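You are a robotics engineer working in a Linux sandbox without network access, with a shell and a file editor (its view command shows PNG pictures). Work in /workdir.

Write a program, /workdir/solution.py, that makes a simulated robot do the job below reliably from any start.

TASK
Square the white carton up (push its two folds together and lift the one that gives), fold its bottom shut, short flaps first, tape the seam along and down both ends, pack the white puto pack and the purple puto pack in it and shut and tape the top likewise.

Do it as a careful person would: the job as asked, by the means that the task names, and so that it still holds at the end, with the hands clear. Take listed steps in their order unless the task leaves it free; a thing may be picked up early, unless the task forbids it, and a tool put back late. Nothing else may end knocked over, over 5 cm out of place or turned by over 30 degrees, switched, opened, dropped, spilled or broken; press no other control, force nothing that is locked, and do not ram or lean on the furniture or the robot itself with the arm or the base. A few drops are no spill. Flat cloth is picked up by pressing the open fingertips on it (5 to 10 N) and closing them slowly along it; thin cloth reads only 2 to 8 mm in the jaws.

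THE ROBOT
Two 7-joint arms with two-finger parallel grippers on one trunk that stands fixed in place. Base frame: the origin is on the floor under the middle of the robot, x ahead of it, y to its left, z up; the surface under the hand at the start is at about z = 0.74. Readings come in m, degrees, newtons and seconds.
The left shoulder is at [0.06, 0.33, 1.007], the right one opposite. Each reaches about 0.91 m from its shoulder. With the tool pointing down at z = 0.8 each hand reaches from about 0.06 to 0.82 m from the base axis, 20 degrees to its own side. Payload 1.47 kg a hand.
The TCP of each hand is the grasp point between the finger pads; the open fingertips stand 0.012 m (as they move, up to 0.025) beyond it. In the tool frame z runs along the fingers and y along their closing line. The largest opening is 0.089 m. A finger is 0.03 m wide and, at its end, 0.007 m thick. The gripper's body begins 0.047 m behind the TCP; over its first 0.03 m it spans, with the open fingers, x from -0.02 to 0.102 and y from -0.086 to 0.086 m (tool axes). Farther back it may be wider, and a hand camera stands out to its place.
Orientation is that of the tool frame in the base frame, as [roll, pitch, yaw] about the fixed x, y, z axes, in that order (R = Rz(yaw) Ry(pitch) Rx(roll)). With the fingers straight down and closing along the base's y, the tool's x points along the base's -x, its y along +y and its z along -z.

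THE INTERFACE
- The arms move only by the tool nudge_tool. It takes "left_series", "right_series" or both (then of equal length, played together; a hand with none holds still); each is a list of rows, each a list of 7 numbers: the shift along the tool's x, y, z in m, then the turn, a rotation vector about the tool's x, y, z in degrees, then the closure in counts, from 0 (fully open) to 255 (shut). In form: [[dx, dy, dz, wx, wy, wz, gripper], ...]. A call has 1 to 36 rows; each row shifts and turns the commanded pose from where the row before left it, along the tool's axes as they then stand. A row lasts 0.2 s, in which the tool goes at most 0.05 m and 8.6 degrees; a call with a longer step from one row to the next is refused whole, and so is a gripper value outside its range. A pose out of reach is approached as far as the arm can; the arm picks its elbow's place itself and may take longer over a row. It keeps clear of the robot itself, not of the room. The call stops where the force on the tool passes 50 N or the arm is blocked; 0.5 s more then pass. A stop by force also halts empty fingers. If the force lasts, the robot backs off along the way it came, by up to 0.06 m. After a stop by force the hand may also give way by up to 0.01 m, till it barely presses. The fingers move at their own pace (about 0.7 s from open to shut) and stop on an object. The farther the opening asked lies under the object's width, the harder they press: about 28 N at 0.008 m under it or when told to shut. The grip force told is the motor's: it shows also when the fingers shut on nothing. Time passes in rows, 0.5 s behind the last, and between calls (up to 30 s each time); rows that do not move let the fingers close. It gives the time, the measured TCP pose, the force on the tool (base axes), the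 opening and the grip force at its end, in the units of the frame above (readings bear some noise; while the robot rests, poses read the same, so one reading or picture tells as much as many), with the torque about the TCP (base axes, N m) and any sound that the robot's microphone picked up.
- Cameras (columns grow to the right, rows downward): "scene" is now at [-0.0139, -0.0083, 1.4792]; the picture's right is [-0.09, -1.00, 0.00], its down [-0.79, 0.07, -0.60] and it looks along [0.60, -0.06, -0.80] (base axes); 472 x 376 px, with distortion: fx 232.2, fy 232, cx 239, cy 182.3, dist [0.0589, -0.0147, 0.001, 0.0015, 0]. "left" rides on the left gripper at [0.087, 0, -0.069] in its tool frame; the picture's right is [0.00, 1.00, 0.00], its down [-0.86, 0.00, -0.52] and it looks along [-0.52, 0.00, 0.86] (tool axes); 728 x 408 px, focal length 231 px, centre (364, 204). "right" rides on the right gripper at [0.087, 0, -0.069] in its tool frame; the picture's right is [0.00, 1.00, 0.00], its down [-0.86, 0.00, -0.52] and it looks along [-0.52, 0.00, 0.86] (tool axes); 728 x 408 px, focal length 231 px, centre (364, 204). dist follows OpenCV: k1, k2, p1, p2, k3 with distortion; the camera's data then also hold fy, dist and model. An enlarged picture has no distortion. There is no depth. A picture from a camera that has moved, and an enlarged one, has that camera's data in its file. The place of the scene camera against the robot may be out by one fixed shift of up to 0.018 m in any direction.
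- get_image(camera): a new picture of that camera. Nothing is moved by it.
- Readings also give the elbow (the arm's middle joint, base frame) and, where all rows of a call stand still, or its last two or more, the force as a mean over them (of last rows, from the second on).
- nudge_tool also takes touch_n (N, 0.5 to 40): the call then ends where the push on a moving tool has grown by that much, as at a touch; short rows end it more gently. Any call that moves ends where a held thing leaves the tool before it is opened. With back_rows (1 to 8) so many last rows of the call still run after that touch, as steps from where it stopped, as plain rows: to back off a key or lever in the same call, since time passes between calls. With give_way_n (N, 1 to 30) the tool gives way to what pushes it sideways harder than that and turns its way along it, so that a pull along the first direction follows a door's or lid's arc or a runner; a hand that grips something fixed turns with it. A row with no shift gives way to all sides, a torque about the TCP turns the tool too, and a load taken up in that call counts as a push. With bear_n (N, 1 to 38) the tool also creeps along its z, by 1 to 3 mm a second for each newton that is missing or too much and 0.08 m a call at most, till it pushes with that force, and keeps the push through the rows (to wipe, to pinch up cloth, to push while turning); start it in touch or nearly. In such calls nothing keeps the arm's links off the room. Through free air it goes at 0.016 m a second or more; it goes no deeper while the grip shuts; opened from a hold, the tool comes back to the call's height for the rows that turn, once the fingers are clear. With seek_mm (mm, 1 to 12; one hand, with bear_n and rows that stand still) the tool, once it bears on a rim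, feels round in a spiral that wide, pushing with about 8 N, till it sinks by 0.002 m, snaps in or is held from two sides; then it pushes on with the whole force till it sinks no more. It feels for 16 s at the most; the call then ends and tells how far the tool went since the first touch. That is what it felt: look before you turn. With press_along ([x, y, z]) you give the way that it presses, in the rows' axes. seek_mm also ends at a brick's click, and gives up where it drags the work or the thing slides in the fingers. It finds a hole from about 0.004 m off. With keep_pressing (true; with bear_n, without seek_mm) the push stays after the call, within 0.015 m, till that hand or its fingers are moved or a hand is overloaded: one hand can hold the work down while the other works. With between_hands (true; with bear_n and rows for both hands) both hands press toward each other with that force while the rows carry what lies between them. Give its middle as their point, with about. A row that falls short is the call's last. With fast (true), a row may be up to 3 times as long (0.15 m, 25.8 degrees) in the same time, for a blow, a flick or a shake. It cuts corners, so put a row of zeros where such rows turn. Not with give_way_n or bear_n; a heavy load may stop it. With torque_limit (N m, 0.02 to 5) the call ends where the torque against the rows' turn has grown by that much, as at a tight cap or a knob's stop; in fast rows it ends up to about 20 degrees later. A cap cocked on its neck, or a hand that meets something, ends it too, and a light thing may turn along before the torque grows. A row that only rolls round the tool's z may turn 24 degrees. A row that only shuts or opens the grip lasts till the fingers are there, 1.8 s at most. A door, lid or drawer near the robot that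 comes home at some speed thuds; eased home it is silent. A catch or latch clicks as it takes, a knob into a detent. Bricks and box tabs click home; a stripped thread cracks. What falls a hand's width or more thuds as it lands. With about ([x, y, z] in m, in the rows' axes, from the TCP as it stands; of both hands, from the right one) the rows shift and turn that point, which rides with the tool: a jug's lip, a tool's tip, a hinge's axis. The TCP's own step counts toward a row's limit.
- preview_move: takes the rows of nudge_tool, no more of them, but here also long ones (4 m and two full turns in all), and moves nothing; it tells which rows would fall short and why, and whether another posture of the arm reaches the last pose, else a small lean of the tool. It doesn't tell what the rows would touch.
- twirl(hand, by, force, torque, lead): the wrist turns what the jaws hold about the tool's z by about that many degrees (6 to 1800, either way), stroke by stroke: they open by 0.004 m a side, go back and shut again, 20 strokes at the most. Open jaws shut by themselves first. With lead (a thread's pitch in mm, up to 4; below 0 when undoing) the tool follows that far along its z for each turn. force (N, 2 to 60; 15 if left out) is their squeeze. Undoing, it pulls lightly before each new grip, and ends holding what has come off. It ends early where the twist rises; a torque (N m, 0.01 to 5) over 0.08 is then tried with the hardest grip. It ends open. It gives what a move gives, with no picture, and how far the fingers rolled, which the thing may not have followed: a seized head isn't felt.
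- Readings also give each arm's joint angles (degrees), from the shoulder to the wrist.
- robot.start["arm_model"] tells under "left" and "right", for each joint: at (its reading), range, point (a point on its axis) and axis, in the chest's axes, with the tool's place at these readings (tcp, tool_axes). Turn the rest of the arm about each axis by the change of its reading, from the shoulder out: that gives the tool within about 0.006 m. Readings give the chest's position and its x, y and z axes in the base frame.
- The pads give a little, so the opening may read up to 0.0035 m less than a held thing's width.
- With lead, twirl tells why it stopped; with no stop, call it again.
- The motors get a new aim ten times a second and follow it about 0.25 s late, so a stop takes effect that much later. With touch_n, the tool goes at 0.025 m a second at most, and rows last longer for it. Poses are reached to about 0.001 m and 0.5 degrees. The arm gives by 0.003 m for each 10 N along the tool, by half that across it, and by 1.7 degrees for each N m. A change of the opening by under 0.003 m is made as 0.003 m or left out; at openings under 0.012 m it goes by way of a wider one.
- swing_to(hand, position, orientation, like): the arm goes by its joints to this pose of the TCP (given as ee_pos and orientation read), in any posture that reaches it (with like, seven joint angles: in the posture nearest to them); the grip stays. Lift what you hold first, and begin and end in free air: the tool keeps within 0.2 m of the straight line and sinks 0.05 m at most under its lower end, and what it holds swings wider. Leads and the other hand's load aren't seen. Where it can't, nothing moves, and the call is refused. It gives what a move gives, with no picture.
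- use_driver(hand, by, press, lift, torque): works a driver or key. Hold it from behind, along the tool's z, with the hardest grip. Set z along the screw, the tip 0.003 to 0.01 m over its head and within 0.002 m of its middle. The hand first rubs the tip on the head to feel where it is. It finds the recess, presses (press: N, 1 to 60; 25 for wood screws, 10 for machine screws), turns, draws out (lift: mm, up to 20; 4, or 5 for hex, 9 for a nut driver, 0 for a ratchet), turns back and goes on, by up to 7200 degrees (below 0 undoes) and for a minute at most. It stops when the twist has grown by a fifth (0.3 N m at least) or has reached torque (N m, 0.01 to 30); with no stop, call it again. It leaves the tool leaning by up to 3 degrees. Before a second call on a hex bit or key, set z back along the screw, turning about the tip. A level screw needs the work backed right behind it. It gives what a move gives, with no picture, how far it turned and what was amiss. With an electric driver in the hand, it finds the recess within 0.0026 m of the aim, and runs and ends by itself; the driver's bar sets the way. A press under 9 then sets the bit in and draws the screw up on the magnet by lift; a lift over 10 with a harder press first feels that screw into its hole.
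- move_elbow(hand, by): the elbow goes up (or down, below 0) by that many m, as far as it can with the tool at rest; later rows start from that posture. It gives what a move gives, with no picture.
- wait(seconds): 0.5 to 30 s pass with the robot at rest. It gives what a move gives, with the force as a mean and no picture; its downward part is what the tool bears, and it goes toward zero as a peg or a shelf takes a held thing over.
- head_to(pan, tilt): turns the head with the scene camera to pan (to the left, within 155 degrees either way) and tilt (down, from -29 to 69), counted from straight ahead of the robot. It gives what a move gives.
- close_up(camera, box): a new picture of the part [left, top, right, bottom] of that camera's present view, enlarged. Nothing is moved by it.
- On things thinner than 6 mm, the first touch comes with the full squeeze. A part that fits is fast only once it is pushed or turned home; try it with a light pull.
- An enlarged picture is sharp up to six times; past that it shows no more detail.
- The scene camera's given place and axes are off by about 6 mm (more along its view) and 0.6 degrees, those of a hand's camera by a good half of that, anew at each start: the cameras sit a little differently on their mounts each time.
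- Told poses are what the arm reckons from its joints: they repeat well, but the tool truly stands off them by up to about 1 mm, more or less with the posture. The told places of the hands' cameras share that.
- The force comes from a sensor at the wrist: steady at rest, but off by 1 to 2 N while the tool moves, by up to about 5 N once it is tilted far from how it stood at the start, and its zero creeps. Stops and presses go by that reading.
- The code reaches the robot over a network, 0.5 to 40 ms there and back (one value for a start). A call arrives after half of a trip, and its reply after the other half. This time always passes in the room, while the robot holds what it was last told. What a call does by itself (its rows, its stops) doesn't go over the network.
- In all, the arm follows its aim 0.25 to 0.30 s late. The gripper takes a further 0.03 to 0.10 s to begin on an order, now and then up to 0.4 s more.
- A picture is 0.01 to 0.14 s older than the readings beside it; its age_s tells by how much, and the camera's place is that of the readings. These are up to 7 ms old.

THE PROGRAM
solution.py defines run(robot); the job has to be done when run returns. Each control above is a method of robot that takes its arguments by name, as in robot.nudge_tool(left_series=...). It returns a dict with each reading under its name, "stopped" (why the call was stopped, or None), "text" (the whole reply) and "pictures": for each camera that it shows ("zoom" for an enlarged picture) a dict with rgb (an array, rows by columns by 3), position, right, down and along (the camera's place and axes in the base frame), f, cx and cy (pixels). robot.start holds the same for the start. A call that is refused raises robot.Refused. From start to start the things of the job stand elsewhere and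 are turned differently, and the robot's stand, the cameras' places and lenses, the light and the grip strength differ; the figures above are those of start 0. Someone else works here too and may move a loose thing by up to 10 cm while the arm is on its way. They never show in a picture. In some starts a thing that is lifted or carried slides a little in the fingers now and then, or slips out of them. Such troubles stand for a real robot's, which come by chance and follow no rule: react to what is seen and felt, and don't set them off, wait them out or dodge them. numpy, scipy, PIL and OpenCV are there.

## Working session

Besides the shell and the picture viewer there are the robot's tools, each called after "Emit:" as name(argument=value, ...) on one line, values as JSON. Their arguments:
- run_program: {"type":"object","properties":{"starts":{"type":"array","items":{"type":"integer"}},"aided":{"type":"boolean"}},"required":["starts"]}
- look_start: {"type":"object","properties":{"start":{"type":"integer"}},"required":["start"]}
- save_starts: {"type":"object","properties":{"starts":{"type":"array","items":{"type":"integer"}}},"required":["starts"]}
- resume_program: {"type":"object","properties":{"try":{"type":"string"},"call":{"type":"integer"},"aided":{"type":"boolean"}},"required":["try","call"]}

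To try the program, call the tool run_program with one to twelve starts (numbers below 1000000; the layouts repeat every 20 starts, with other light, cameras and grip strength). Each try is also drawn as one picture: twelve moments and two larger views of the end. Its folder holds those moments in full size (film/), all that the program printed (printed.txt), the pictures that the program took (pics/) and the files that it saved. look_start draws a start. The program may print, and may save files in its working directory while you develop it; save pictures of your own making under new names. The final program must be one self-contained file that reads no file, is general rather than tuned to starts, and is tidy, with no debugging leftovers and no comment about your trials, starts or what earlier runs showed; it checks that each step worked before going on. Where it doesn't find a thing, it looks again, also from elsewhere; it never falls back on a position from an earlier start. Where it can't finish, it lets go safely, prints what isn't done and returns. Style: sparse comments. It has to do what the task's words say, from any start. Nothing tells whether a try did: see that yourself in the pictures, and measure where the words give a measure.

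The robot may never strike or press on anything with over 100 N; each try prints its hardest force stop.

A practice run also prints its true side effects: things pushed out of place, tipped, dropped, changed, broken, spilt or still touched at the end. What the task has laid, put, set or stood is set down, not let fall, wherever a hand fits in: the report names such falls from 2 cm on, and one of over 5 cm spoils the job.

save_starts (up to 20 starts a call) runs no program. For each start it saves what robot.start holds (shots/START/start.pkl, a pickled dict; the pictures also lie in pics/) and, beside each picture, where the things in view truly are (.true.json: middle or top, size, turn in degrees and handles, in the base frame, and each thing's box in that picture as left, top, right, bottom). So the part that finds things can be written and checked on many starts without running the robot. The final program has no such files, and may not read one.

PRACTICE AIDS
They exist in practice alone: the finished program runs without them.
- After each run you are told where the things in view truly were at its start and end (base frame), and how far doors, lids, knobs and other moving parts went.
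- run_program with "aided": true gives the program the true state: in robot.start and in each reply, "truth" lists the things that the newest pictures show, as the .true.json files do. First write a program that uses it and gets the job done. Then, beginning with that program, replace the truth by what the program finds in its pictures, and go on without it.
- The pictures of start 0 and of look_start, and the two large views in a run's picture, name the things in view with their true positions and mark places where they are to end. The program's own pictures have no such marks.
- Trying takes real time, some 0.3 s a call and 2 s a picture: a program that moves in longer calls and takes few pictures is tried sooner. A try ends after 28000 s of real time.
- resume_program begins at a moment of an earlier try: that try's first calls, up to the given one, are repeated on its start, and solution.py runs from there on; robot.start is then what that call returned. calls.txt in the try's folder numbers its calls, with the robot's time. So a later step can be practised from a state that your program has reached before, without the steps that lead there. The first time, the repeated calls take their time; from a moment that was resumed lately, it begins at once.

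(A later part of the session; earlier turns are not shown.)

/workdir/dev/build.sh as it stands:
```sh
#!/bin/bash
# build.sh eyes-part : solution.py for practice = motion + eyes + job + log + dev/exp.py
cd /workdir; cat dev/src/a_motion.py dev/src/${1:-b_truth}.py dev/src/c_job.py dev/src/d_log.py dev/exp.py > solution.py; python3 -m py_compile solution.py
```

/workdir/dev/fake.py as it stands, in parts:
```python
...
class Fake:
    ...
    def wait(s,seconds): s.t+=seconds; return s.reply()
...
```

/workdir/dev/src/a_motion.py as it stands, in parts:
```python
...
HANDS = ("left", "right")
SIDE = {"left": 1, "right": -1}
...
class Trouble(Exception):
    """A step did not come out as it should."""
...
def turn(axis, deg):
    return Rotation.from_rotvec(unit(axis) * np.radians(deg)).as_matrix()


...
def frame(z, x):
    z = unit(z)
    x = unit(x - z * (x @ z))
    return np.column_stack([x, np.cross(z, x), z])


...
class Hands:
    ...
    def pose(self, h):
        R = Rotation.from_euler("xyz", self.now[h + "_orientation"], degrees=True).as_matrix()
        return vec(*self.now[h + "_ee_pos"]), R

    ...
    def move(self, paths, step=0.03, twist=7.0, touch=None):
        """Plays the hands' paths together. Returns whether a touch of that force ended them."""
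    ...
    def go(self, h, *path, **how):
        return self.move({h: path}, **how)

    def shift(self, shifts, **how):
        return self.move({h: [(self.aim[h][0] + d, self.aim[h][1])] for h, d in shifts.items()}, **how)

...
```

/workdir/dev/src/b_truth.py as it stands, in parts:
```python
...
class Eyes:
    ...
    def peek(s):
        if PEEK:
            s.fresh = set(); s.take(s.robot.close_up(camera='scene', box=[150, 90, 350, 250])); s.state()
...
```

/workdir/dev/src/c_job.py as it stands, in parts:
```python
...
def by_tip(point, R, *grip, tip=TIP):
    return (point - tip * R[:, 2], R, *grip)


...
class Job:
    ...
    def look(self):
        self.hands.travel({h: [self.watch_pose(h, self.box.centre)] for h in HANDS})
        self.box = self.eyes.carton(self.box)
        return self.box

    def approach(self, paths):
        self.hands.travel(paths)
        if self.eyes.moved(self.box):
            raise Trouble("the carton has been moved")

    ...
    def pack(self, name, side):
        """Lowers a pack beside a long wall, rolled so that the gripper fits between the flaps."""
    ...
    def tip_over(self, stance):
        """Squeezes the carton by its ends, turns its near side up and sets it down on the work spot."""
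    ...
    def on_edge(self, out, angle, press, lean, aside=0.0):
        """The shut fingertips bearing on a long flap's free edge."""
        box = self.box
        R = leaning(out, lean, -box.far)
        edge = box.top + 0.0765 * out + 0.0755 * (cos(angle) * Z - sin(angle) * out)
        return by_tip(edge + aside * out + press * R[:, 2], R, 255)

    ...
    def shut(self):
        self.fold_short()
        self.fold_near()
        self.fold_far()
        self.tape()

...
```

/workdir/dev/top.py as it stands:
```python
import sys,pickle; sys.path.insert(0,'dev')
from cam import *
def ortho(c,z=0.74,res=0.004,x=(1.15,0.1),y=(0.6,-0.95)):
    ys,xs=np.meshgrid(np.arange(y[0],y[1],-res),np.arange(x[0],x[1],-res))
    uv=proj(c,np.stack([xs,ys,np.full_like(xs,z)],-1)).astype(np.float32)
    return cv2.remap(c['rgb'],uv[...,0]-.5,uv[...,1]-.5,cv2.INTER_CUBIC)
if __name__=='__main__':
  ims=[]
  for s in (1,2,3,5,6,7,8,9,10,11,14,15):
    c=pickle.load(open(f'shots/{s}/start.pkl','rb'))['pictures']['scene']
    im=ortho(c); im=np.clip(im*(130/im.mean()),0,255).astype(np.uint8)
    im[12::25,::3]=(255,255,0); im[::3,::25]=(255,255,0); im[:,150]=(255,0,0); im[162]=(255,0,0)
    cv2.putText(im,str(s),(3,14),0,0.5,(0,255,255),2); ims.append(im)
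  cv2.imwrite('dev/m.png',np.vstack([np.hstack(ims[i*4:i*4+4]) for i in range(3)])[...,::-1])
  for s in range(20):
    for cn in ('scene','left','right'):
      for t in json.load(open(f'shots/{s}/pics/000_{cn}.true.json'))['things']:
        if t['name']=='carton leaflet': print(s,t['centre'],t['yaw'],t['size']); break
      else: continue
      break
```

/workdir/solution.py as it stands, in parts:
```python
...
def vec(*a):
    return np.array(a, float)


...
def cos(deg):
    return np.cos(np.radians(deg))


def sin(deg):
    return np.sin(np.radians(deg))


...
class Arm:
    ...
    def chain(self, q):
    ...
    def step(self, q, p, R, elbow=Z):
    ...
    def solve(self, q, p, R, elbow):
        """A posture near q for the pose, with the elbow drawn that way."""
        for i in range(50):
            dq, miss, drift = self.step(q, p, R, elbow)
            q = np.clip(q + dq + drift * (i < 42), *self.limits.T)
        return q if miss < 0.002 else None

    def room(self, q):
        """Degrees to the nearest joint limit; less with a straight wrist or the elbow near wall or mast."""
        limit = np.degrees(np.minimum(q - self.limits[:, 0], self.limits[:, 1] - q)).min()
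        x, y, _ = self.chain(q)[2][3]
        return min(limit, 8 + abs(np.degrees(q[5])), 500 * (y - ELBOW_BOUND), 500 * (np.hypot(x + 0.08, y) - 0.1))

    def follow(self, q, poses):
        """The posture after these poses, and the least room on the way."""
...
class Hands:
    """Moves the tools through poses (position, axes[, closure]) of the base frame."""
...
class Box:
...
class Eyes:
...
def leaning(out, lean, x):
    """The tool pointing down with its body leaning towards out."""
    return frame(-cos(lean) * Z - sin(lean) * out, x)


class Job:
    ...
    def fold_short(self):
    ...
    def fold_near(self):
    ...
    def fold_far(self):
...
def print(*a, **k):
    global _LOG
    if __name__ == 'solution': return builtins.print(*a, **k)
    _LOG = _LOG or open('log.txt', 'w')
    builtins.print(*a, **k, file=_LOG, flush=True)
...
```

```bash
cd /workdir/dev && cat src/c_job.py
```

```text
PACKS = ("white", "purple")
ROLLER = vec(0.1415, -0.0505, 0.030)      # in the gun's frame: x to the nose, z off its plate
HANDLE = vec(-0.058, -0.017, 0.0294)
END, TAIL = 0.113, 0.058
TAPING_POSTURE, BRACING_POSTURE = (46, -54, -28, 140, -38, 48, -156), (-22, 100, 100, 85, -50, 72, -68)
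FORWARD = frame(-Z, X)                    # tool down, its camera on the far side
TAKEN, HELD = turn(Y, -40) @ FORWARD, turn(Y, -46.5) @ FORWARD


def by_tip(point, R, *grip, tip=TIP):
    return (point - tip * R[:, 2], R, *grip)


def leaning(out, lean, x):
    """The tool pointing down with its body leaning towards out."""
    return frame(-cos(lean) * Z - sin(lean) * out, x)


class Job:
    def __init__(self, robot):
        self.hands = Hands(robot)
        self.eyes = Eyes(robot, self.hands)

    # ---- looking

    def watch_pose(self, h, at):
        out = SIDE[h] * Y
        return vec(at[0], max(at[1], -0.16), 1.08) + 0.26 * out, leaning(out, 15, out), 0

    def look(self):
        self.hands.travel({h: [self.watch_pose(h, self.box.centre)] for h in HANDS})
        self.box = self.eyes.carton(self.box)
        return self.box

    def approach(self, paths):
        self.hands.travel(paths)
        if self.eyes.moved(self.box):
            raise Trouble("the carton has been moved")

    def survey(self):
        self.hands.shift({h: (1.12 - self.hands.aim[h][0][2]) * Z for h in HANDS})
        self.hands.travel({h: [self.watch_pose(h, (0.42, -0.08))] for h in HANDS})
        self.flat, self.packs, self.gun = self.eyes.survey()
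        self.bench = vec(np.clip(self.flat[0][0] - 0.04, 0.40, 0.48), -0.12, TABLE)
        self.spot = vec(min(self.bench[0] + 0.04, 0.50), -0.16, TABLE)
        (x, y, _), yaw = self.gun
        self.stand = vec(np.clip(x, 0.49, 0.56), min(y, max(y - 0.07, -0.5)), TABLE), 5.0

    # ---- the packs

    def take_pack(self, name, height, offset=0.0):
        """Grips a pack with the TCP that high over its foot; returns the tool's axes."""
        hands = self.hands
        for _ in range(4):
            centre, yaw = self.packs[name]
            R = frame(-Z, heading(wrap(yaw - 20, 180) + 20))
            hands.travel({"left": [(centre + 0.17 * Z, R, 0), (centre + height * Z, R)]})
            self.packs[name] = self.eyes.pack(name, self.packs[name])
            if np.linalg.norm(self.packs[name][0] - centre) < 0.015:
                break
        centre, yaw = self.packs[name]
        R = frame(-Z, heading(wrap(yaw - 20, 180) + 20))
        grasp = centre + height * Z - offset * R[:, 0]
        hands.go("left", (centre + 0.08 * Z, R))
        if hands.go("left", (grasp + 0.01 * Z, R), (grasp, R), touch=5, step=0.005):
            raise Trouble(f"a finger came down on the {name} pack")
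        hands.close("left", 125)
        if abs(hands.gap("left") - 0.055) > 0.005:
            raise Trouble(f"missed the {name} pack")
        hands.load["left"] = name
        return R

    def park(self, name, y):
        hands = self.hands
        R = self.take_pack(name, 0.031)
        to = vec(self.bench[0] - 0.03, y, TABLE)
        hands.go("left", (hands.aim["left"][0] + 0.07 * Z, R), (to + 0.101 * Z, FORWARD))
        hands.go("left", (to + 0.027 * Z, FORWARD), touch=2.5, step=0.005)
        hands.load["left"] = None
        hands.close("left", 0)
        hands.shift({"left": 0.14 * Z})
        self.packs[name] = (to, 0.0)

    def pack(self, name, side):
        """Lowers a pack beside a long wall, rolled so that the gripper fits between the flaps."""
        hands, box = self.hands, self.look()
        R = self.take_pack(name, 0.053, 0.012)
        out = side * box.far
        rolled = leaning(-out, 18, -box.left)
        edge = box.centre + 0.006 * Z + 0.015 * out + 0.012 * box.left
        low = edge + 0.028 * (cos(18) * out + sin(18) * Z) - 0.053 * rolled[:, 2]
        over = low + 0.2 * Z - 0.008 * out
        hands.go("left", (hands.aim["left"][0] + 0.2 * Z, R))
        self.approach({"left": [(over, rolled), (low, rolled)]})
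        hands.go("left", (over - 0.1 * Z, rolled), step=0.015)
        hands.go("left", (low - 0.001 * Z, rolled), touch=6, step=0.005)
        self.eyes.peek()
        hands.load["left"] = None
        hands.close("left", closure(0.064))
        hands.go("left", (low + 0.1 * Z - 0.012 * out, rolled), (low + 0.2 * Z - 0.012 * out, rolled), step=0.015)

    # ---- squaring

    def slide_flat(self):
        """Drags the flat carton under two fingertips until it lies square in front of the robot."""
        hands, (centre, yaw) = self.hands, self.flat
        swivel = wrap(-90 - yaw)

        def at(h, s, z):
            line = heading(yaw + np.clip(swivel / 2, -25, 25) + swivel * np.clip(1.4 * s - 0.4, 0, 1))
            middle = centre + (self.bench - centre) * min(1, 1.6 * s) - 0.0005 * abs(swivel) * sin(180 * s) * X
            return by_tip(middle - SIDE[h] * 0.11 * line + z * Z, leaning(-SIDE[h] * line, 8, np.cross(Z, line)), 255)

        stages = np.linspace(0, 1, 13)
        hands.travel({h: [at(h, 0, 0.15)] + [at(h, s, 0.01) for s in stages[::2]] for h in HANDS})
        self.flat = self.eyes.flat(self.flat)
        if np.linalg.norm(self.flat[0] - centre) > 0.015:
            raise Trouble("the flat carton has been moved")
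        hands.move({h: [at(h, 0, 0.018)] for h in HANDS})
        height = {}
        for h in HANDS:
            if not hands.go(h, at(h, 0, 0.002), touch=2.5, step=0.002):
                raise Trouble("the flat carton isn't under the fingers")
            height[h] = hands.aim[h][0][2] - at(h, 0, 0)[0][2] - 0.002
        hands.move({h: [at(h, 0, height[h])] for h in HANDS})
        hands.move({h: [at(h, s, height[h]) for s in stages] for h in HANDS}, step=0.012, twist=3)
        hands.move({h: [at(h, 1, 0.12)] for h in HANDS})
        hands.travel({h: [self.watch_pose(h, self.bench)] for h in HANDS})
        self.flat = self.eyes.flat((self.bench, -90.0))

    def square(self):
        hands = self.hands
        centre, yaw = self.flat
        u = heading(yaw)
        v = np.cross(Z, u)

        def finger(h, point, lean):
            return by_tip(point, leaning(-SIDE[h] * u, lean, v), 255)

        lean = {"left": 8, "right": 10}
        beside = {h: centre - SIDE[h] * 0.203 * u for h in HANDS}
        hands.travel({h: [finger(h, beside[h] + z * Z, lean[h]) for z in (0.12, 0)] for h in HANDS})
        self.flat = self.eyes.flat(self.flat)
        if np.linalg.norm(self.flat[0] - centre) > 0.012:
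            raise Trouble("the flat carton has been moved")
        hands.move({h: [finger(h, beside[h] + 0.008 * Z, lean[h])] for h in HANDS})
        for h in HANDS:
            hands.shift({h: -0.014 * Z}, touch=3, step=0.002)
        hands.shift({"left": 0.012 * u + 0.0003 * Z, "right": 0.0055 * Z}, step=0.004)
        if not hands.shift({"right": -0.03 * u}, touch=4, step=0.002):
            raise Trouble("the flat carton isn't between the fingers")
        (stop, Rl), (start, Rr) = hands.aim["left"], hands.aim["right"]
        toe = stop + TIP * Rl[:, 2]

        def fold(angle, press):
            return start + 0.15 * ((cos(angle) - cos(2)) * u + (sin(angle) - sin(2)) * Z) - press * (cos(angle) * u + sin(angle) * Z), Rr

        hands.go("right", fold(2, 0.004), fold(7, 0.006), fold(8, 0.011), step=0.003)
        self.eyes.peek()
        arc = ((15, 0.010, 8), (25, 0.007, 8), (40, 0.004, 8), (55, 0.003, 18), (70, 0.002, 27), (82, 0.002, 35), (92, 0.003, 41))
        hands.move({"right": [fold(a, press) for a, press, _ in arc],
                    "left": [finger("left", toe + 0.008 * (sin(tilt) - sin(8)) * Z, tilt) for *_, tilt in arc]}, step=0.008, twist=3)
        self.eyes.peek()
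        press = 0.003
        while hands.force("right")[2] < 7:
            press += 0.001
            if press > 0.012:
                raise Trouble("the carton's fold slipped off the finger")
            hands.go("right", fold(92, press))
        hands.shift({"left": -0.04 * u + 0.02 * Z}, step=0.01)
        hands.shift({"left": -0.14 * u + 0.16 * Z})
        hands.go("right", *[fold(a, press) for a in range(96, 121, 4)], step=0.006)
        hands.go("right", *[fold(a, press) for a in (125, 130, 135, 140, 145)], step=0.002, touch=5)
        self.eyes.peek()
        hands.wait(8)
        hands.go("right", *[fold(a, -0.002) for a in (130, 120, 110, 100, 90, 80)], step=0.008)
        hands.shift({"right": 0.03 * u + 0.08 * Z})
        self.box = Box(centre - 0.075 * u, yaw + 90, "lying")

    # ---- turning over

    def tip_over(self, stance):
        """Squeezes the carton by its ends, turns its near side up and sets it down on the work spot."""
        hands, box = self.hands, self.look()
        middle = box.centre + (box.height + 0.008) * Z - (0.015 if stance == "upright" else 0) * box.far
        aim = turn(box.left, -33) @ -Z

        def pinch(h, half, up=0.0):
            out = SIDE[h] * box.left
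            R = frame(cos(42) * aim - sin(42) * out, out)
            return middle + half * out + up * Z - R @ vec(-0.014, 0, 0.0238), R, 110

        after = Box(self.bench if stance == "lying" else self.spot, 0.0, stance)
        lifted = max(box.height, after.height) + 0.055

        def carried(pose, s, height):
            R = turn(Z, (after.yaw - box.yaw) * s) @ turn(box.left, 90 * s)
            centre = box.centre + s * (after.centre - box.centre) + height * Z
            return centre + R @ (pose[0] - box.centre - box.height * Z), R @ pose[1]

        stages = np.linspace(0, 1, 16)
        self.approach({h: [pinch(h, 0.18, 0.16), pinch(h, 0.15, 0.04), pinch(h, 0.125)]
                       + [carried(pinch(h, 0.11), s, lifted) for s in stages[::3]] for h in HANDS})
        hands.move({h: [pinch(h, 0.15, 0.04), pinch(h, 0.13)] for h in HANDS})
        if not hands.move({h: [pinch(h, 0.10)] for h in HANDS}, touch=3, step=0.003):
            raise Trouble("the carton isn't between the hands")
        hands.shift({h: -0.0035 * SIDE[h] * box.left for h in HANDS})
        held = dict(hands.aim)
        hands.move({h: [carried(held[h], s, lifted) for s in stages] + [carried(held[h], 1, after.height + 0.008)]
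                    for h in HANDS}, step=0.02, twist=6.1)
        hands.move({h: [carried(held[h], 1, after.height - 0.006)] for h in HANDS}, touch=2, step=0.002)
        hands.shift({h: 0.012 * SIDE[h] * after.left for h in HANDS}, step=0.004)
        hands.shift({h: 0.04 * SIDE[h] * after.left + 0.14 * Z for h in HANDS})
        self.box = after

    # ---- flaps

    def fold_short(self):
        hands, box = self.hands, self.look()

        def finger(h, angle, clear=0.0, reach=0.048):
            out = SIDE[h] * box.left
            R = leaning(out, 15, out)
            normal, along = cos(angle) * out + sin(angle) * Z, cos(angle) * Z - sin(angle) * out
            hinge = box.top + 0.1115 * out - 0.003 * Z
            return by_tip(hinge + reach * along + normal * (0.0015 + clear + 0.016 * abs(R[:, 0] @ normal)), R, 255)

        self.approach({h: [finger(h, 0, 0.03, 0.11), finger(h, 120)] for h in HANDS})
        hands.move({h: [finger(h, 0, 0.025)] for h in HANDS})
        hands.move({h: [finger(h, a) for a in range(0, 121, 10)] for h in HANDS}, step=0.008)
        hands.wait(8)
        hands.move({h: [finger(h, a) for a in (105, 90, 75, 60)] for h in HANDS}, step=0.01)
        hands.shift({h: 0.1 * Z + 0.03 * SIDE[h] * box.left for h in HANDS})

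    def on_edge(self, out, angle, press, lean, aside=0.0):
        """The shut fingertips bearing on a long flap's free edge."""
        box = self.box
        R = leaning(out, lean, -box.far)
        edge = box.top + 0.0765 * out + 0.0755 * (cos(angle) * Z - sin(angle) * out)
        return by_tip(edge + aside * out + press * R[:, 2], R, 255)

    def fold_near(self):
        hands, box = self.hands, self.look()
        R = leaning(box.far, 10, box.far)
        hold = lambda z, aside=0.0: by_tip(box.top + 0.028 * box.far + aside * box.left + z * Z, R, 0, tip=0.0123)
        edge = lambda angle, press: self.on_edge(-box.far, angle, press, 25)
        self.approach({"left": [hold(0.12, 0.2), hold(0.055), hold(0)], "right": [edge(0, -0.05), edge(88, 0)]})
        hands.move({"left": [hold(0.055, 0.08), hold(0.05)], "right": [edge(0, -0.03), edge(0, -0.012)]})
        hands.go("left", hold(-0.011), step=0.01)
        hands.go("right", edge(0, 0.003), step=0.004)
        hands.go("right", *[edge(a, 0.003) for a in range(5, 31, 5)], step=0.004)
        self.eyes.peek()
        hands.go("left", hold(0.055), hold(0.06, 0.1), hold(0.12, 0.24))
        hands.go("right", *[edge(a, 0.003) for a in (36, 42, 50, 60, 70, 80)], step=0.007)
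        hands.wait(4)
        hands.go("right", *[edge(a, -0.002) for a in (70, 55, 40)], step=0.012)
        hands.shift({"right": 0.09 * Z})

    def fold_far(self):
        hands, box = self.hands, self.look()
        edge = lambda angle, press: self.on_edge(box.far, angle, press, 3, 0.004)
        self.approach({"right": [edge(0, -0.05), edge(88, 0)]})
        hands.go("right", edge(0, -0.012))
        hands.go("right", edge(0, 0.003), step=0.004)
        hands.go("right", *[edge(a, 0.003) for a in range(5, 86, 8)], step=0.006)
        hands.wait(4)
        hands.go("right", *[edge(a, -0.002) for a in (70, 55, 40)], step=0.012)
        hands.shift({"right": 0.09 * Z})

    # ---- the tape gun

    def gun_pose(self, tool, up=0.0, place=None):
        centre, yaw = place or self.gun
        return centre + turn(Z, yaw) @ HANDLE + up * Z, turn(Z, yaw) @ tool

    def carry_pose(self):
        return vec(self.spot[0], self.spot[1] - 0.15, 1.17), HELD

    def grip_gun(self, tool, *onward):
        hands = self.hands
        for _ in range(4):
            hands.travel({"right": [(*self.gun_pose(tool, 0.17), 130), self.gun_pose(tool), *onward]})
            expected, self.gun = self.gun, self.eyes.gun(self.gun)
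            if np.linalg.norm(self.gun[0] - expected[0]) < 0.015:
                break
        hands.go("right", self.gun_pose(tool, 0.055))
        if hands.go("right", self.gun_pose(tool), step=0.005, touch=6):
            raise Trouble("a finger came down on the tape gun")
        hands.close("right", 255)
        if abs(hands.gap("right") - 0.021) > 0.005:
            raise Trouble("missed the tape gun's handle")
        hands.load["right"] = "gun"

    def leave_gun(self):
        hands = self.hands
        hands.load["right"] = None
        hands.close("right", 130)
        hands.shift({"right": -0.05 * hands.aim["right"][1][:, 2] + 0.01 * Z}, step=0.015)
        hands.shift({"right": 0.2 * Z})

    def slide_gun(self, place):
        """Slides the gun over the table by its handle. Returns where it lay."""
        if np.linalg.norm(place[0] - self.gun[0]) < 0.015 and abs(wrap(place[1] - self.gun[1])) < 8:
            return self.gun
        self.grip_gun(FORWARD, self.gun_pose(FORWARD, 0, place))
        self.hands.go("right", self.gun_pose(FORWARD, 0.001, place), step=0.012, twist=3)
        self.leave_gun()
        lay, self.gun = self.gun, place
        return lay

    def take_gun(self):
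        self.grip_gun(TAKEN, self.gun_pose(TAKEN, 0.3), self.carry_pose())
        self.hands.go("right", self.gun_pose(TAKEN, 0.3), self.carry_pose())
        self.carrying = self.hands.joints("right")
        self.eyes.gun_in_hand()

    def put_gun(self):
        hands, self.gun = self.hands, self.stand
        hands.swing("right", *self.carry_pose(), self.carrying)
        self.eyes.gun_in_hand()
        hands.go("right", self.gun_pose(TAKEN, 0.3), self.gun_pose(HELD, 0.06), self.gun_pose(HELD, 0.03))
        hands.go("right", self.gun_pose(HELD, -0.004), touch=3, step=0.003)
        self.leave_gun()

    # ---- taping

    def roller_at(self, along, up, tilt):
        """The roller's middle over the seam; the handle tilts from upright towards the left."""
        box = self.box
        G = frame(-box.far, -sin(tilt) * box.left - cos(tilt) * Z)
        return box.face + along * box.left + up * Z + self.bias - G @ (ROLLER - HANDLE), G @ HELD

    def pressing(self, along, up, tilt, facing, force):
        """The roller pressed on a point of the seam that faces so many degrees up from the left."""
        normal, limp = vec(cos(facing), sin(facing)), vec(cos(tilt - 9.5), -sin(tilt - 9.5))
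        give = force * (0.0005 * normal + 0.0012 * limp * (limp @ normal))
        return self.roller_at(*(vec(along, up) + 0.012 * normal - give), tilt)

    def roll(self, *stops, step=0.006):
        """Rolls through the stops and sets the press right at the last."""
        hands, (*_, tilt, facing, force) = self.hands, stops[-1]
        normal = cos(facing) * self.box.left + sin(facing) * Z
        give = 0.0005 + 0.0012 * cos(facing + tilt - 9.5) ** 2
        for _ in range(8):
            hands.go("right", *[self.pressing(*stop) for stop in stops], step=step, twist=4)
            lack = force - hands.force("right") @ normal
            if abs(lack) < 1.3:
                return
            self.bias, stops = self.bias - normal * np.clip(lack * give, -0.005, 0.005), stops[-1:]
        raise Trouble("the roller doesn't bear on the carton")

    def tape_first_end(self):
        hands, box = self.hands, self.box
        R = leaning(box.left, 11, box.left)
        hold = lambda z: by_tip(box.face + 0.03 * box.left + z * Z, R, 82, tip=0.021)
        self.approach({"left": [hold(0.12), hold(0)]})
        hands.go("left", hold(0.06))
        hands.go("left", hold(0), step=0.01)
        hands.bear("left", -Z, 13, 0.6)
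        self.bias = np.zeros(3)
        start = self.roller_at(-END - 0.035, 0.06, -2)
        hands.swing("right", *start, hands.arms["right"].solve(np.radians(TAPING_POSTURE), *start, 0 * Z))
        self.eyes.gun_in_hand()
        hands.go("right", self.roller_at(-END - 0.03, -TAIL, -2))
        hands.tare("right")
        self.roll((-END, -TAIL, -2, 180, 4.5), step=0.004)
        self.roll((-END, -0.03, -2, 180, 4.5))
        self.roll((-END, -0.008, -2, 180, 4.5))
        corner = [(-END + 0.001, 0, -2, facing, 4.5) for facing in (180, 150, 120, 90)]
        self.roll(*corner, (-END + 0.009, 0, -2, 90, 6), step=0.003)
        self.roll((-0.08, 0, -2, 90, 6))
        self.roll((-0.055, 0, -2, 90, 6))
        self.eyes.peek()
        hands.shift({"left": 0.07 * Z + 0.03 * box.left})

    def tape_second_end(self):
        hands, box = self.hands, self.box
        out = heading(box.yaw + 55)
        R = leaning(out, 60, -out)
        hold = lambda z: by_tip(box.face + 0.045 * box.far + 0.035 * box.left + (z + 0.014) * Z, R, 255)
        aside = hold(0.07)[0] + 0.03 * box.far + 0.06 * box.left, R, 255
        ready = vec(aside[0][0], 0.18, 1.1), R, 255
        arm = hands.arms["left"]
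        q = arm.solve(np.radians(BRACING_POSTURE), *hold(0)[:2], Y - 0.35 * Z)
        hands.go("left", (ready[0] - 0.05 * X, hands.aim["left"][1], 255))
        hands.swing("left", *ready[:2], arm.follow(q, [aside, ready])[0])
        for along, tilt in ((-0.025, 9), (0.005, 20), (0.035, 30), (0.065, 40), (0.095, 50)):
            self.roll((along, 0, tilt, 90, 6), step=0.012)
        hands.go("left", aside, hold(0.03), hold(0.008))
        hands.tare("left")
        hands.bear("left", -Z, 13, 0.7)
        self.roll((END - 0.003, 0, 50, 90, 6))
        hands.go("right", self.roller_at(END + 0.018, 0.011, 50), step=0.005)
        # The wall's rim would jam the roller, so the tape is dabbed on past it.
        for up in (-0.003, -0.011, -0.02):
            hands.go("right", self.roller_at(END + 0.018, up, 50), step=0.005)
            self.roll((END, up, 50, 0, 4.5), step=0.004)
            if up > -0.02:
                hands.go("right", self.roller_at(END + 0.018, up, 50), step=0.005)
        self.roll((END, -0.04, 50, 0, 4.5))
        self.roll((END, -TAIL, 50, 0, 4.5))
        for tilt, back in ((42, 0), (38, 0.002), (34, 0.005), (30, 0.008)):
            hands.go("right", self.pressing(END + back, -TAIL, tilt, 0, 4.5), twist=3)
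            if hands.heard("snap"):
                break
        hands.go("right", self.roller_at(END + 0.035, -TAIL, 36), step=0.006)
        self.eyes.peek()
        hands.go("left", hold(0.03), aside, ready)
        hands.go("right", self.roller_at(END + 0.04, 0.06, 32), self.roller_at(0, 0.06, 10), self.roller_at(-END - 0.035, 0.06, -2))

    def tape(self):
        self.look()
        self.take_gun()
        self.tape_first_end()
        self.tape_second_end()
        self.put_gun()

    def shut(self):
        self.fold_short()
        self.fold_near()
        self.fold_far()
        self.tape()

    def whole(self):
        self.survey()
        home = self.slide_gun(self.stand)
        for name, y in zip(sorted(PACKS, key=lambda n: -self.packs[n][0][1]), (0.48, 0.34)):
            self.park(name, y)
        self.slide_flat()
        self.square()
        self.tip_over("inverted")
        self.shut()
        self.tip_over("lying")
        self.tip_over("upright")
        self.pack("white", 1)
        self.pack("purple", -1)
        self.shut()
        self.slide_gun(home)
        self.look()
```

```bash
cd /workdir/dev && cat fake.py lg.py l3.sh mont.py exp.py cam.py
```

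```text
"""Kinematic stand-in for the robot, to catch errors and reach problems offline."""
import sys,pickle,json,glob,numpy as np
sys.path.insert(0,'/workdir'); sys.path.insert(0,'/workdir/dev')
import solution as M
from scipy.spatial.transform import Rotation as Rot
import ik3
from lay import truth
class Fake:
    class Refused(Exception): pass
    def __init__(s,n):
        s.start=pickle.load(open(f'/workdir/shots/{n}/start.pkl','rb')); s.T=truth(n); s.start['truth']=list(s.T.values())
        s.arm={h:M.Arm(s.start['arm_model'][h],np.array([0,0,1.007])) for h in M.HANDS}
        s.q={h:np.radians(s.start[h+'_joint angles']) for h in M.HANDS}; s.g={h:0 for h in M.HANDS}; s.t=0; s.worst={}
        s.cmd={h:s.arm[h].chain(s.q[h])[:2] for h in M.HANDS}; s.wall=-0.62 if 'red tape gun' not in s.T else max(-.82,s.T['red tape gun']['centre'][1]-.21)
    def note(s,k,v):
        w=M._where().split(':')[0]; 
        if v[0]<s.worst.get((w,k),(9e9,))[0]: s.worst[w,k]=(*v,M._where())
    def check(s):
        for h in M.HANDS:
            m,j=ik3.margin(h,s.q[h][None]); s.note('lim',(m,h,j)); s.note('clr',(*ik3.clear(h,s.q[h],s.wall),h))
        a,b=(ik3.caps(h,s.q[h]) for h in M.HANDS)
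        s.note('arms',min((ik3.segd(*a[i][:2],*b[k][:2])-a[i][2]-b[k][2],i,k) for i in a for k in b))
    def reply(s,stopped=None):
        r=dict(stopped=stopped,time=s.t,text='')
        for h in M.HANDS:
            p,R=s.arm[h].chain(s.q[h])[:2]; gap=0.0887*(1-s.g[h]/255)
            if s.g[h]==125: gap=.055
            if s.g[h]==255 and h=='right': gap=.021
            r.update({h+'_ee_pos':p,h+'_orientation':Rot.from_matrix(R).as_euler('xyz',degrees=True),h+'_wrist_force':[0,0,8*(M._where().startswith('square') and h=='right' and p[2]<.905 and p[2]>.89)],h+'_finger_gap':gap,h+'_joint angles':np.degrees(s.q[h]),h+'_grip_force':0})
        return r
    def nudge_tool(s,touch_n=None,**k):
        if M._where().startswith(('take_pack','grip_gun','pack:')): touch_n=None
        n=len(next(iter(k.values()))); assert 1<=n<=36
        for i in range(int(n*0.55) if touch_n else n):
            for h in M.HANDS:
                if h+'_series' in k:
                    r=np.array(k[h+'_series'][i]); assert np.linalg.norm(r[:3])<=.05 and np.linalg.norm(r[3:6])<=8.6 and 0<=r[6]<=255
                    p,R=s.cmd[h]; s.cmd[h]=(p+R@r[:3],R@Rot.from_rotvec(r[3:6],degrees=True).as_matrix()); s.g[h]=r[6]
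                    for _ in range(3): s.q[h]=np.clip(s.q[h]+s.arm[h].step(s.q[h],*s.cmd[h])[0],*s.arm[h].limits.T)
            s.t+=.2
            if i%3==2 or i==n-1: s.check()
        s.t+=.5
        return s.reply('the force on the tool changed by as much as was asked' if touch_n else None)
    def swing_to(s,hand,position,orientation,like):
        s.cmd[hand]=(np.array(position),Rot.from_euler('xyz',orientation,degrees=True).as_matrix()); q0=s.q[hand]
        for a in np.linspace(0,1,8): s.q[hand]=q0+a*(np.radians(like)-q0); s.check()
        s.t+=4; return s.reply()
    def wait(s,seconds): s.t+=seconds; return s.reply()
    def get_image(s,camera): return {}
    def close_up(s,camera,box): return {}
def whole(j): j.whole()
if __name__=='__main__':
    import io,contextlib
    G={1:(.56,-.49,2),3:(.36,-.40,0),5:(.45,-.57,15),12:(.48,-.55,20),15:(.55,-.50,12)}
    M.Eyes.carton=lambda s,old,*a:old
    M.Eyes.gun_in_hand=lambda s:None
    M.Eyes.shots=lambda *a:None
    M.Job.roll=lambda s,*st,step=.006:s.hands.go('right',*[s.pressing(*x) for x in st],step=step,twist=4)
    M.Eyes.flat=lambda s,old:old
    M.Hands.bear=lambda *a:None
    M.Eyes.gun=lambda s,old:old
    M.Eyes.pack=lambda s,n,old:old
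    for n in map(int,sys.argv[1:]):
        r=Fake(n)
        if 'red tape gun' not in r.T: r.start['truth'].append(dict(name='red tape gun',centre=G[n][:2],yaw=G[n][2])); r.wall=G[n][1]-.21
        o=io.StringIO()
        with contextlib.redirect_stdout(o):
            try: whole(M.Job(r)); e=''
            except M.Trouble as x: e=str(x)+' | '+o.getvalue().splitlines()[-1]
        open(f'/tmp/fake{n}.txt','w').write(o.getvalue())
        print(n,f'{r.t:.0f}s',o.getvalue().count('SW'),'swings',e,[(k[1],round(float(v[0]),3),*v[1:]) for k,v in r.worst.items() if v[0]<{'lim':8,'clr':.015,'arms':.015}[k[1]]],flush=True)
import sys,glob,re
# lg.py START PATTERN [n]: compact log lines
d=sorted(glob.glob(f'/workdir/runs/*_start{sys.argv[1]}'))[-1]
L=[re.sub(r' q\[[^]]*\]','',l.rstrip()) for l in open(d+'/log.txt')]
out=[];keep=False
for l in L:
    if re.match(r'\d+ ',l): keep=bool(re.search(sys.argv[2],l))
    if l.startswith(('Traceback','  File','During')) : keep=False
    if keep and l.strip():
        l=re.sub(r'\b0\.(\d)',r'.\1',l).replace('heard: ','').replace('tape_','').replace('_end','').replace(' (right hand)','').replace(' (left hand)','').replace(' lw=90 rw=90','')
        l=re.sub(r'stops so far[^|]*','',l)
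        if l.startswith('    ') and out: out[-1]+=' <'+l.strip()+'>'
        else: out.append(l[:int(sys.argv[4]) if len(sys.argv)>4 else 150].rstrip())
print('\n'.join(out[-int(sys.argv[3]) if len(sys.argv)>3 else 0:]))
#!/bin/bash
d=$(ls -d /workdir/runs/* | tail -1)
sed 's/ q\[[^]]*\]//; s/\b0\./\./g; s/ r\[[^]]*\]//; s/!! heard://; s/ lw=90//; s/ rw=90//' $d/log.txt | tr '\n' '@' | sed 's/@ *at/ at/g; s/@ *T/ T/g' | tr '@' '\n' | cut -c1-${1:-150}
import sys,cv2,numpy as np,glob,os
def mont(files,out,cols=2,w=None):
    ims=[]
    for f in files:
        im=cv2.imread(f)
        if w: im=cv2.resize(im,(w,int(im.shape[0]*w/im.shape[1])),interpolation=cv2.INTER_AREA if w<im.shape[1] else cv2.INTER_CUBIC)
        cv2.putText(im,os.path.basename(f)[:-4],(3,14),0,0.5,(0,255,255),1); ims.append(im)
    H=max(i.shape[0] for i in ims);W=max(i.shape[1] for i in ims)
    rows=(len(ims)+cols-1)//cols
    M=np.zeros((rows*H,cols*W,3),np.uint8)
    for k,i in enumerate(ims): M[k//cols*H:k//cols*H+i.shape[0],k%cols*W:k%cols*W+i.shape[1]]=i
    cv2.imwrite(out,M)
if __name__=='__main__':
    mont(sys.argv[3:],'/workdir/dev/m.png',int(sys.argv[1]),int(sys.argv[2]))


@guarded
def run(robot):
    Job(robot).whole()
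import json,numpy as np,cv2
np.set_printoptions(precision=4,suppress=True,linewidth=160)
def load(f):
    c=json.load(open(f[:-4]+'.json')); c={k:(np.array(v) if isinstance(v,list) else v) for k,v in c.items()}
    c['rgb']=cv2.imread(f)[...,::-1].copy(); return c
def ray(c,u,v):
    x,y=(u-c['cx'])/c['f'],(v-c['cy'])/c.get('fy',c['f'])
    if 'dist' in c:
        x,y=cv2.undistortPoints(np.array([[[x,y]]],float),np.eye(3),c['dist'])[0,0]
    d=c['along']+x*c['right']+y*c['down']; return d/np.linalg.norm(d)
def onz(c,u,v,z):
    d=ray(c,u,v); return c['position']+d*(z-c['position'][2])/d[2]
def tri(obs):
    A=np.zeros((3,3));b=np.zeros(3)
    for c,u,v in obs:
        d=ray(c,u,v);P=np.eye(3)-np.outer(d,d);A+=P;b+=P@c['position']
    return np.linalg.solve(A,b)
def proj(c,P):
    P=np.asarray(P,float)-c['position']; x=P@c['right']/(P@c['along']); y=P@c['down']/(P@c['along'])
    if 'dist' in c:
        k1,k2,p1,p2,k3=c['dist']; r2=x*x+y*y; k=1+k1*r2+k2*r2*r2
        x,y=x*k+2*p1*x*y+p2*(r2+2*x*x),y*k+p1*(r2+2*y*y)+2*p2*x*y
    return np.stack([c['cx']+c['f']*x,c['cy']+c.get('fy',c['f'])*y],-1)
```

```bash
cd /workdir/dev && sed -i 's/p\[2\]<.905 and p\[2\]>.89/p[2]<.93 and p[2]>.895/' fake.py && ./build.sh && time python3 fake.py 0 2 6 14
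```

```text
Traceback (most recent call last):
  File "/workdir/dev/fake.py", line 65, in <module>
    if 'red tape gun' not in r.T: r.start['truth'].append(dict(name='red tape gun',centre=G[n][:2],yaw=G[n][2])); r.wall=G[n][1]-.21
                                                                                          ~^^^
KeyError: 0

real	0m0.569s
user	0m0.679s
sys	0m0.065s
```

```bash
cd /workdir/dev && cat lay.py && python3 lay.py 2>/dev/null | head -30; time python3 fake.py 2 6 14
```

```text
import sys,pickle,json,glob; sys.path.insert(0,'dev')
from cam import *
from top import ortho
def truth(s):
    T={}
    for f in glob.glob(f'shots/{s}/pics/*.true.json'):
        for t in json.load(open(f))['things']: T[t['name']]=t
    return T
if __name__=='__main__':
  ims=[]; res=0.004; x=(1.05,0.1); y=(0.75,-0.85)
  for s in range(20):
    T=truth(s); I=T.get('white carton inside')
    c=pickle.load(open(f'shots/{s}/start.pkl','rb'))['pictures']['scene']
    im=ortho(c,res=res,x=x,y=y); im=np.clip(im*(120/im.mean()),0,255).astype(np.uint8)
    px=lambda p:(int((y[0]-p[1])/res),int((x[0]-p[0])/res))
    def box(p,yaw,a,b,col):
        e=np.array([np.cos(np.radians(yaw)),np.sin(np.radians(yaw))]); n=np.array([-e[1],e[0]])
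        cv2.polylines(im,[np.array([px(np.array(p[:2])+i*e+j*n) for i,j in ((a[0],b[0]),(a[1],b[0]),(a[1],b[1]),(a[0],b[1]))])],True,col)
    lw=T.get('white carton left wall'); bw=T.get('white carton back wall')
    if lw and bw:
        d=np.array(bw['centre'])-lw['centre']; yaw=np.degrees(np.arctan2(d[1],d[0])); box(lw['centre'],yaw,(-.075,.297),(-.125,.125),(255,0,255))
        print(s,np.round(np.array(lw['centre'])+d*0.111/0.185,3)[:2],round(yaw))
    for n in ('white puto pack','purple puto pack'): box(T[n]['centre'],T[n]['yaw'],(-.098,.098),(-.028,.028),(0,255,255))
    if 'red tape gun' in T: box(T['red tape gun']['centre'],T['red tape gun']['yaw'],(-.154,.154),(-.063,.063),(255,0,0))
    im[12::25,::5]=(255,255,0); im[::5,12::25]=(255,255,0); im[::2,187]=(255,0,0); im[137,::2]=(255,0,0)
    cv2.putText(im,str(s),(3,14),0,0.5,(0,255,255),2); ims.append(im)
  cv2.imwrite('dev/m.png',np.vstack([np.hstack(ims[i*4:i*4+4]) for i in range(5)])[...,::-1])Traceback (most recent call last):
  File "/workdir/dev/fake.py", line 65, in <module>
    if 'red tape gun' not in r.T: r.start['truth'].append(dict(name='red tape gun',centre=G[n][:2],yaw=G[n][2])); r.wall=G[n][1]-.21
                                                                                          ~^^^
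KeyError: 2

real	0m0.597s
user	0m0.760s
sys	0m0.032s
```

```bash
cd /workdir && time python3 dev/fake.py 0 2 6 14
```

```text
0 158s 3 swings out of the left arm's reach | 158 look:371 l[0.469 0.1 1.08 ] F[0 0 0] q[47 -8 -22 109 11 72 112] r[0.469 -0.42 1.08 ] F[0 0 0] q[ 6 -9 -24 108 11 85 71]   []
2 578s 22 swings  []
6 147s 2 swings out of the left arm's reach | 147 look:371 l[0.5 0.1 1.08] F[0 0 0] q[-38 -3 58 103 17 75 106] r[0.5 -0.42 1.08] F[0 0 0] q[ 0 -3 -19 101 13 86 70]   []
14 605s 22 swings  []
real	0m31.197s
user	0m31.168s
sys	0m0.196s
```

```bash
cd /workdir && cat > /tmp/t.py <<'E'
import sys; sys.path.insert(0,'/workdir/dev'); sys.path.insert(0,'/workdir')
import fake, solution as M, numpy as np, itertools, traceback
from solution import *
r=fake.Fake(0); j=M.Job(r)
M.Eyes.carton=lambda s,old,*a:old
op=M.Hands.posture
def posture(self,h,path):
    try: return op(self,h,path)
    except M.Trouble:
        arm=self.arms[h]
        print(traceback.format_stack()[-3][:200])
        for p in path: print(p[0])
        for aside, roll in itertools.product((0, 20, -20, 40, -40), (0, -110, 110)):
            q = arm.solve(np.radians([0, 0, 0, 110, 0, 70, roll]), *path[0][:2], cos(aside) * Z + sin(aside) * Y)
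            print(aside,roll,None if q is None else (np.degrees(q).round(0),arm.room(q),np.degrees(arm.follow(q,path)[0]).round(0),arm.follow(q,path)[1]))
        raise
M.Hands.posture=posture
j.box=M.Box((.5,-.16),0,'inverted')
try:
    j.fold_short(); j.fold_near(); j.fold_far()
except M.Trouble as e: print(e)
E
python3 /tmp/t.py | tail -30; tail -5 /tmp/fake0.txt
```

```text
4 look:371 SW l[0.5 0.1 1.08] F[0 0 0] q[11 -2 11 103 15 74 108]  
8 look:371 SW r[0.5 -0.42 1.08] F[0 0 0] q[-10 -2 -9 101 14 86 70]  
9 approach:376 l[0.5 0.0048 1.0462] F[0 0 0] q[16 7 16 99 12 67 118] r[0.5 -0.3248 1.0462] F[0 0 0] q[-4 -7 -3 112 15 77 79]  
10 fold_short:569 l[0.5 -0.0002 0.9842] F[0 0 0] r[0.5 -0.3198 0.9842] F[0 0 0]  
15 fold_short:570 l[0.5 -0.0901 0.9233] F[0 0 0] r[0.5 -0.2299 0.9233] F[0 0 0]  
25 fold_short:572 l[0.5 -0.0809 0.9651] F[0 0 0] r[0.5 -0.2391 0.9651] F[0 0 0]  
26 fold_short:573 l[0.5 -0.0509 1.0651] F[0 0 0] r[0.5 -0.2691 1.0651] F[0 0 0]  
28 look:371 l[0.5 0.1 1.08] F[0 0 0] q[10 -2 11 103 15 74 108] r[0.5 -0.42 1.08] F[0 0 0] q[-9 -2 -10 101 14 86 70]  
  File "/workdir/solution.py", line 376, in approach
    self.hands.travel(paths)

[0.5301 0.04   1.0476]
[ 0.5301 -0.16    0.9826]
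[ 0.5301 -0.16    0.9276]
0 0 (array([28., 24.,  3., 71.,  4., 94., 30.]), np.float64(74.06661408346909), array([40., 38.,  7., 63.,  2., 85., 45.]), -90)
0 -110 (array([28., 24.,  2., 71.,  4., 94., 30.]), np.float64(74.06344333122495), array([40., 38.,  6., 63.,  3., 85., 45.]), -90)
0 110 (array([27., 24.,  3., 71.,  4., 94., 30.]), np.float64(74.07071094806435), array([40., 39.,  7., 63.,  2., 85., 46.]), -90)
20 0 (array([ 5., 27., 35., 71., -9., 94., 38.]), np.float64(73.95828829481826), array([ 27.,  42.,  29.,  62., -12.,  86.,  54.]), -90)
20 -110 (array([ 6., 27., 34., 71., -9., 94., 38.]), np.float64(73.9659332712907), array([ 27.,  42.,  29.,  62., -12.,  86.,  54.]), -90)
20 110 (array([ 5., 27., 35., 71., -9., 94., 38.]), np.float64(73.95652759237633), array([ 27.,  42.,  29.,  62., -12.,  86.,  54.]), -90)
-20 0 (array([ 54.,  27., -35.,  70.,  19.,  96.,  21.]), np.float64(73.46003071644249), array([ 55.,  44., -21.,  56.,  20.,  90.,  36.]), -90)
-20 -110 (array([ 54.,  27., -35.,  70.,  19.,  96.,  21.]), np.float64(73.4563082102326), array([ 55.,  44., -21.,  56.,  20.,  90.,  35.]), -90)
-20 110 (array([ 53.,  27., -34.,  71.,  18.,  96.,  21.]), np.float64(73.50154708672999), array([ 55.,  43., -20.,  57.,  19.,  89.,  36.]), -90)
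40 0 (array([ -8.,  35.,  58.,  70., -22.,  97.,  46.]), np.float64(73.29305259852973), array([ 24.,  51.,  41.,  50., -22.,  92.,  57.]), -90)
40 -110 (array([ -8.,  34.,  58.,  70., -22.,  97.,  46.]), np.float64(73.29955695406764), array([ 24.,  51.,  41.,  50., -22.,  92.,  57.]), -90)
40 110 (array([ -8.,  35.,  58.,  70., -22.,  97.,  46.]), np.float64(73.29408231751046), array([ 24.,  51.,  41.,  50., -22.,  92.,  57.]), -90)
-40 0 (array([ 71.,  41., -70.,  69.,  40., 104.,   9.]), np.float64(71.63484285083766), array([ 55.,  60., -43.,  30.,  42., 103.,  35.]), -90)
-40 -110 (array([ 71.,  41., -70.,  69.,  40., 104.,   9.]), np.float64(71.6425146980587), array([ 55.,  60., -43.,  29.,  42., 104.,  36.]), -90)
-40 110 (array([ 71.,  40., -70.,  69.,  39., 104.,  10.]), np.float64(71.69151604591016), array([ 53.,  61., -42.,  25.,  43., 105.,  37.]), -90)
out of the left arm's reach
140 fold_short:569 l[0.469 -0.0002 0.9842] F[0 0 0] r[0.469 -0.3198 0.9842] F[0 0 0]  
146 fold_short:570 l[0.469 -0.0901 0.9233] F[0 0 0] r[0.469 -0.2299 0.9233] F[0 0 0]  
155 fold_short:572 l[0.469 -0.0809 0.9651] F[0 0 0] r[0.469 -0.2391 0.9651] F[0 0 0]  
156 fold_short:573 l[0.469 -0.0509 1.0651] F[0 0 0] r[0.469 -0.2691 1.0651] F[0 0 0]  
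158 look:371 l[0.469 0.1 1.08 ] F[0 0 0] q[47 -8 -22 109 11 72 112] r[0.469 -0.42 1.08 ] F[0 0 0] q[ 6 -9 -24 108 11 85 71]  
```

```bash
cd /workdir && cat > /tmp/t.py <<'E'
import sys; sys.path.insert(0,'/workdir/dev'); sys.path.insert(0,'/workdir')
import fake, solution as M, numpy as np, itertools, traceback
from solution import *
r=fake.Fake(0); j=M.Job(r); arm=j.hands.arms['left']
R=leaning(X,10,X)
q=arm.solve(np.radians([0,0,0,110,0,70,0]),vec(.53,.04,1.0476),R,Z)
for s in np.linspace(0,1,7):
    p=vec(.53,.04,1.0476)*(1-s)+s*vec(.53,-.16,.9826)
    for _ in range(3):
        dq,miss,_=arm.step(q,p,R); q=q+dq; print(round(miss,4),end=' ')
    print(np.degrees(q).round(), arm.chain(q)[2][4], np.linalg.norm(arm.chain(q)[2][4]-arm.chain(q)[2][0]))
E
python3 /tmp/t.py | tail -30
```

```text
0.0 0.0 0.0 [28. 24.  3. 71.  4. 94. 30.] [0.508 0.078 1.302] 0.5926657857422469
0.035 0.0015 0.0 [30. 28.  3. 67.  4. 94. 33.] [0.5101 0.0481 1.2909] 0.6021580945446949
0.035 0.0017 0.0 [32. 33.  4. 61.  4. 94. 36.] [0.5122 0.0179 1.2796] 0.6133548893805898
0.035 0.002 0.0001 [35. 39.  5. 53.  3. 96. 39.] [ 0.5144 -0.0125  1.2684] 0.6261799175751677
0.0351 0.003 0.0003 [37. 47.  5. 41.  3. 99. 41.] [ 0.5166 -0.0431  1.2572] 0.6405205000169873
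0.0351 0.0073 0.0075 [ 40.  55.   5.  30.   2. 103.  44.] [ 0.5126 -0.0687  1.243 ] 0.6477197454931735
0.0393 0.0548 0.0251 [40. 39.  7. 63.  2. 85. 45.] [ 0.4759 -0.0661  1.2133] 0.610246322334765
```

```bash
cd /workdir && python3 - <<'E'
s=open('dev/src/c_job.py').read()
a=s.index("    def tip_over(self, stance):"); b=s.index("    # ---- flaps")
s=s[:a]+'''    def carry(self, stance, place):
        """Squeezes the carton by its ends and brings it to the place; for a new stance its near side turns up."""
        hands, box, after = self.hands, self.look(), Box(place, 0.0, stance)
        roll = 90 * (stance != box.stance)
        lifted = max(box.height, after.height) + (0.055 if roll else 0.002)
        middle = box.centre + (box.height + 0.008) * Z - (0.015 if roll and stance == "upright" else 0) * box.far
        aim = turn(box.left, -0.37 * roll) @ -Z

        def pinch(h, half, up=0.0):
            out = SIDE[h] * box.left
            R = frame(cos(42) * aim - sin(42) * out, out)
            return middle + half * out + up * Z - R @ vec(-0.014, 0, 0.0238), R, 110

        def carried(pose, s, height):
            R = turn(Z, -box.yaw * s) @ turn(box.left, roll * s)
            centre = box.centre + s * (after.centre - box.centre) + height * Z
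            return centre + R @ (pose[0] - box.centre - box.height * Z), R @ pose[1]

        stages = np.linspace(0, 1, 16)
        self.approach({h: [pinch(h, 0.18, 0.16), pinch(h, 0.15, 0.04), pinch(h, 0.125)]
                       + [carried(pinch(h, 0.11), s, lifted) for s in stages[::3]] for h in HANDS})
        hands.move({h: [pinch(h, 0.15, 0.04), pinch(h, 0.13)] for h in HANDS})
        if not hands.move({h: [pinch(h, 0.10)] for h in HANDS}, touch=3, step=0.003):
            raise Trouble("the carton isn't between the hands")
        hands.shift({h: -0.0035 * SIDE[h] * box.left for h in HANDS})
        held = dict(hands.aim)
        over = min(lifted, after.height + 0.008)
        hands.move({h: [carried(held[h], s, lifted) for s in stages] + [carried(held[h], 1, over)] for h in HANDS},
                   step=0.02, twist=6.1)
        hands.move({h: [carried(held[h], 1, after.height - (0.006 if roll else 0))] for h in HANDS}, touch=2, step=0.002)
        hands.shift({h: 0.012 * SIDE[h] * after.left for h in HANDS}, step=0.004)
        hands.shift({h: 0.04 * SIDE[h] * after.left + 0.14 * Z for h in HANDS})
        self.box = after

'''+s[b:]
a=s.index("    def fold_near(self):"); b=s.index("    def fold_far(self):")
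s=s[:a]+'''    def fold_near(self):
        hands, box = self.hands, self.look()
        R = leaning(box.far, 10, box.far)
        hold = lambda z, aside=0.0: by_tip(box.top + 0.028 * box.far - aside * box.left + z * Z, R, 0, tip=0.0123)
        edge = lambda angle, press: self.on_edge(-box.far, angle, press, 25)
        self.approach({"right": [hold(0.12, 0.2), hold(0.055), hold(0)], "left": [edge(0, -0.05), edge(88, 0)]})
        hands.move({"right": [hold(0.055, 0.08), hold(0.05)], "left": [edge(0, -0.03), edge(0, -0.012)]})
        hands.go("right", hold(-0.011), step=0.01)
        hands.go("left", edge(0, 0.003), step=0.004)
        hands.go("left", *[edge(a, 0.003) for a in range(5, 31, 5)], step=0.004)
        self.eyes.peek()
        hands.go("right", hold(0.055), hold(0.06, 0.1), hold(0.12, 0.22))
        hands.go("left", *[edge(a, 0.003) for a in (36, 42, 50, 60, 70, 80)], step=0.007)
        hands.wait(4)
        hands.go("left", *[edge(a, -0.002) for a in (70, 55, 40)], step=0.012)
        hands.shift({"left": 0.09 * Z + 0.03 * box.left})

'''+s[b:]
s=s.replace('''        self.tip_over("inverted")
        self.shut()
        self.tip_over("lying")
        self.tip_over("upright")
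        self.pack("white", 1)
        self.pack("purple", -1)
''','''        self.carry("inverted", self.spot)
        self.shut()
        self.carry("lying", self.bench)
        self.carry("upright", self.bench + 0.06 * Y)
        self.pack("white", 1)
        self.pack("purple", -1)
        self.carry("upright", self.spot)
''')
open('dev/src/c_job.py','w').write(s)
E
dev/build.sh; time (python3 dev/fake.py 0 6 3 & python3 dev/fake.py 2 14 9; wait)
```

```text
0 613s 23 swings  [('arms', -0.021, 'hand', 'fore', 'fold_near:591')]
2 591s 22 swings  [('arms', -0.004, 'hand', 'fore', 'fold_near:591')]
6 598s 21 swings  [('arms', -0.023, 'hand', 'fore', 'fold_near:591')]
3 612s 26 swings  [('arms', -0.018, 'hand', 'fore', 'fold_near:591')]
14 618s 22 swings  [('arms', -0.008, 'hand', 'fore', 'fold_near:591')]
9 604s 20 swings  [('arms', -0.021, 'hand', 'fore', 'fold_near:591')]
real	0m42.644s
user	1m13.329s
sys	0m0.586s
```

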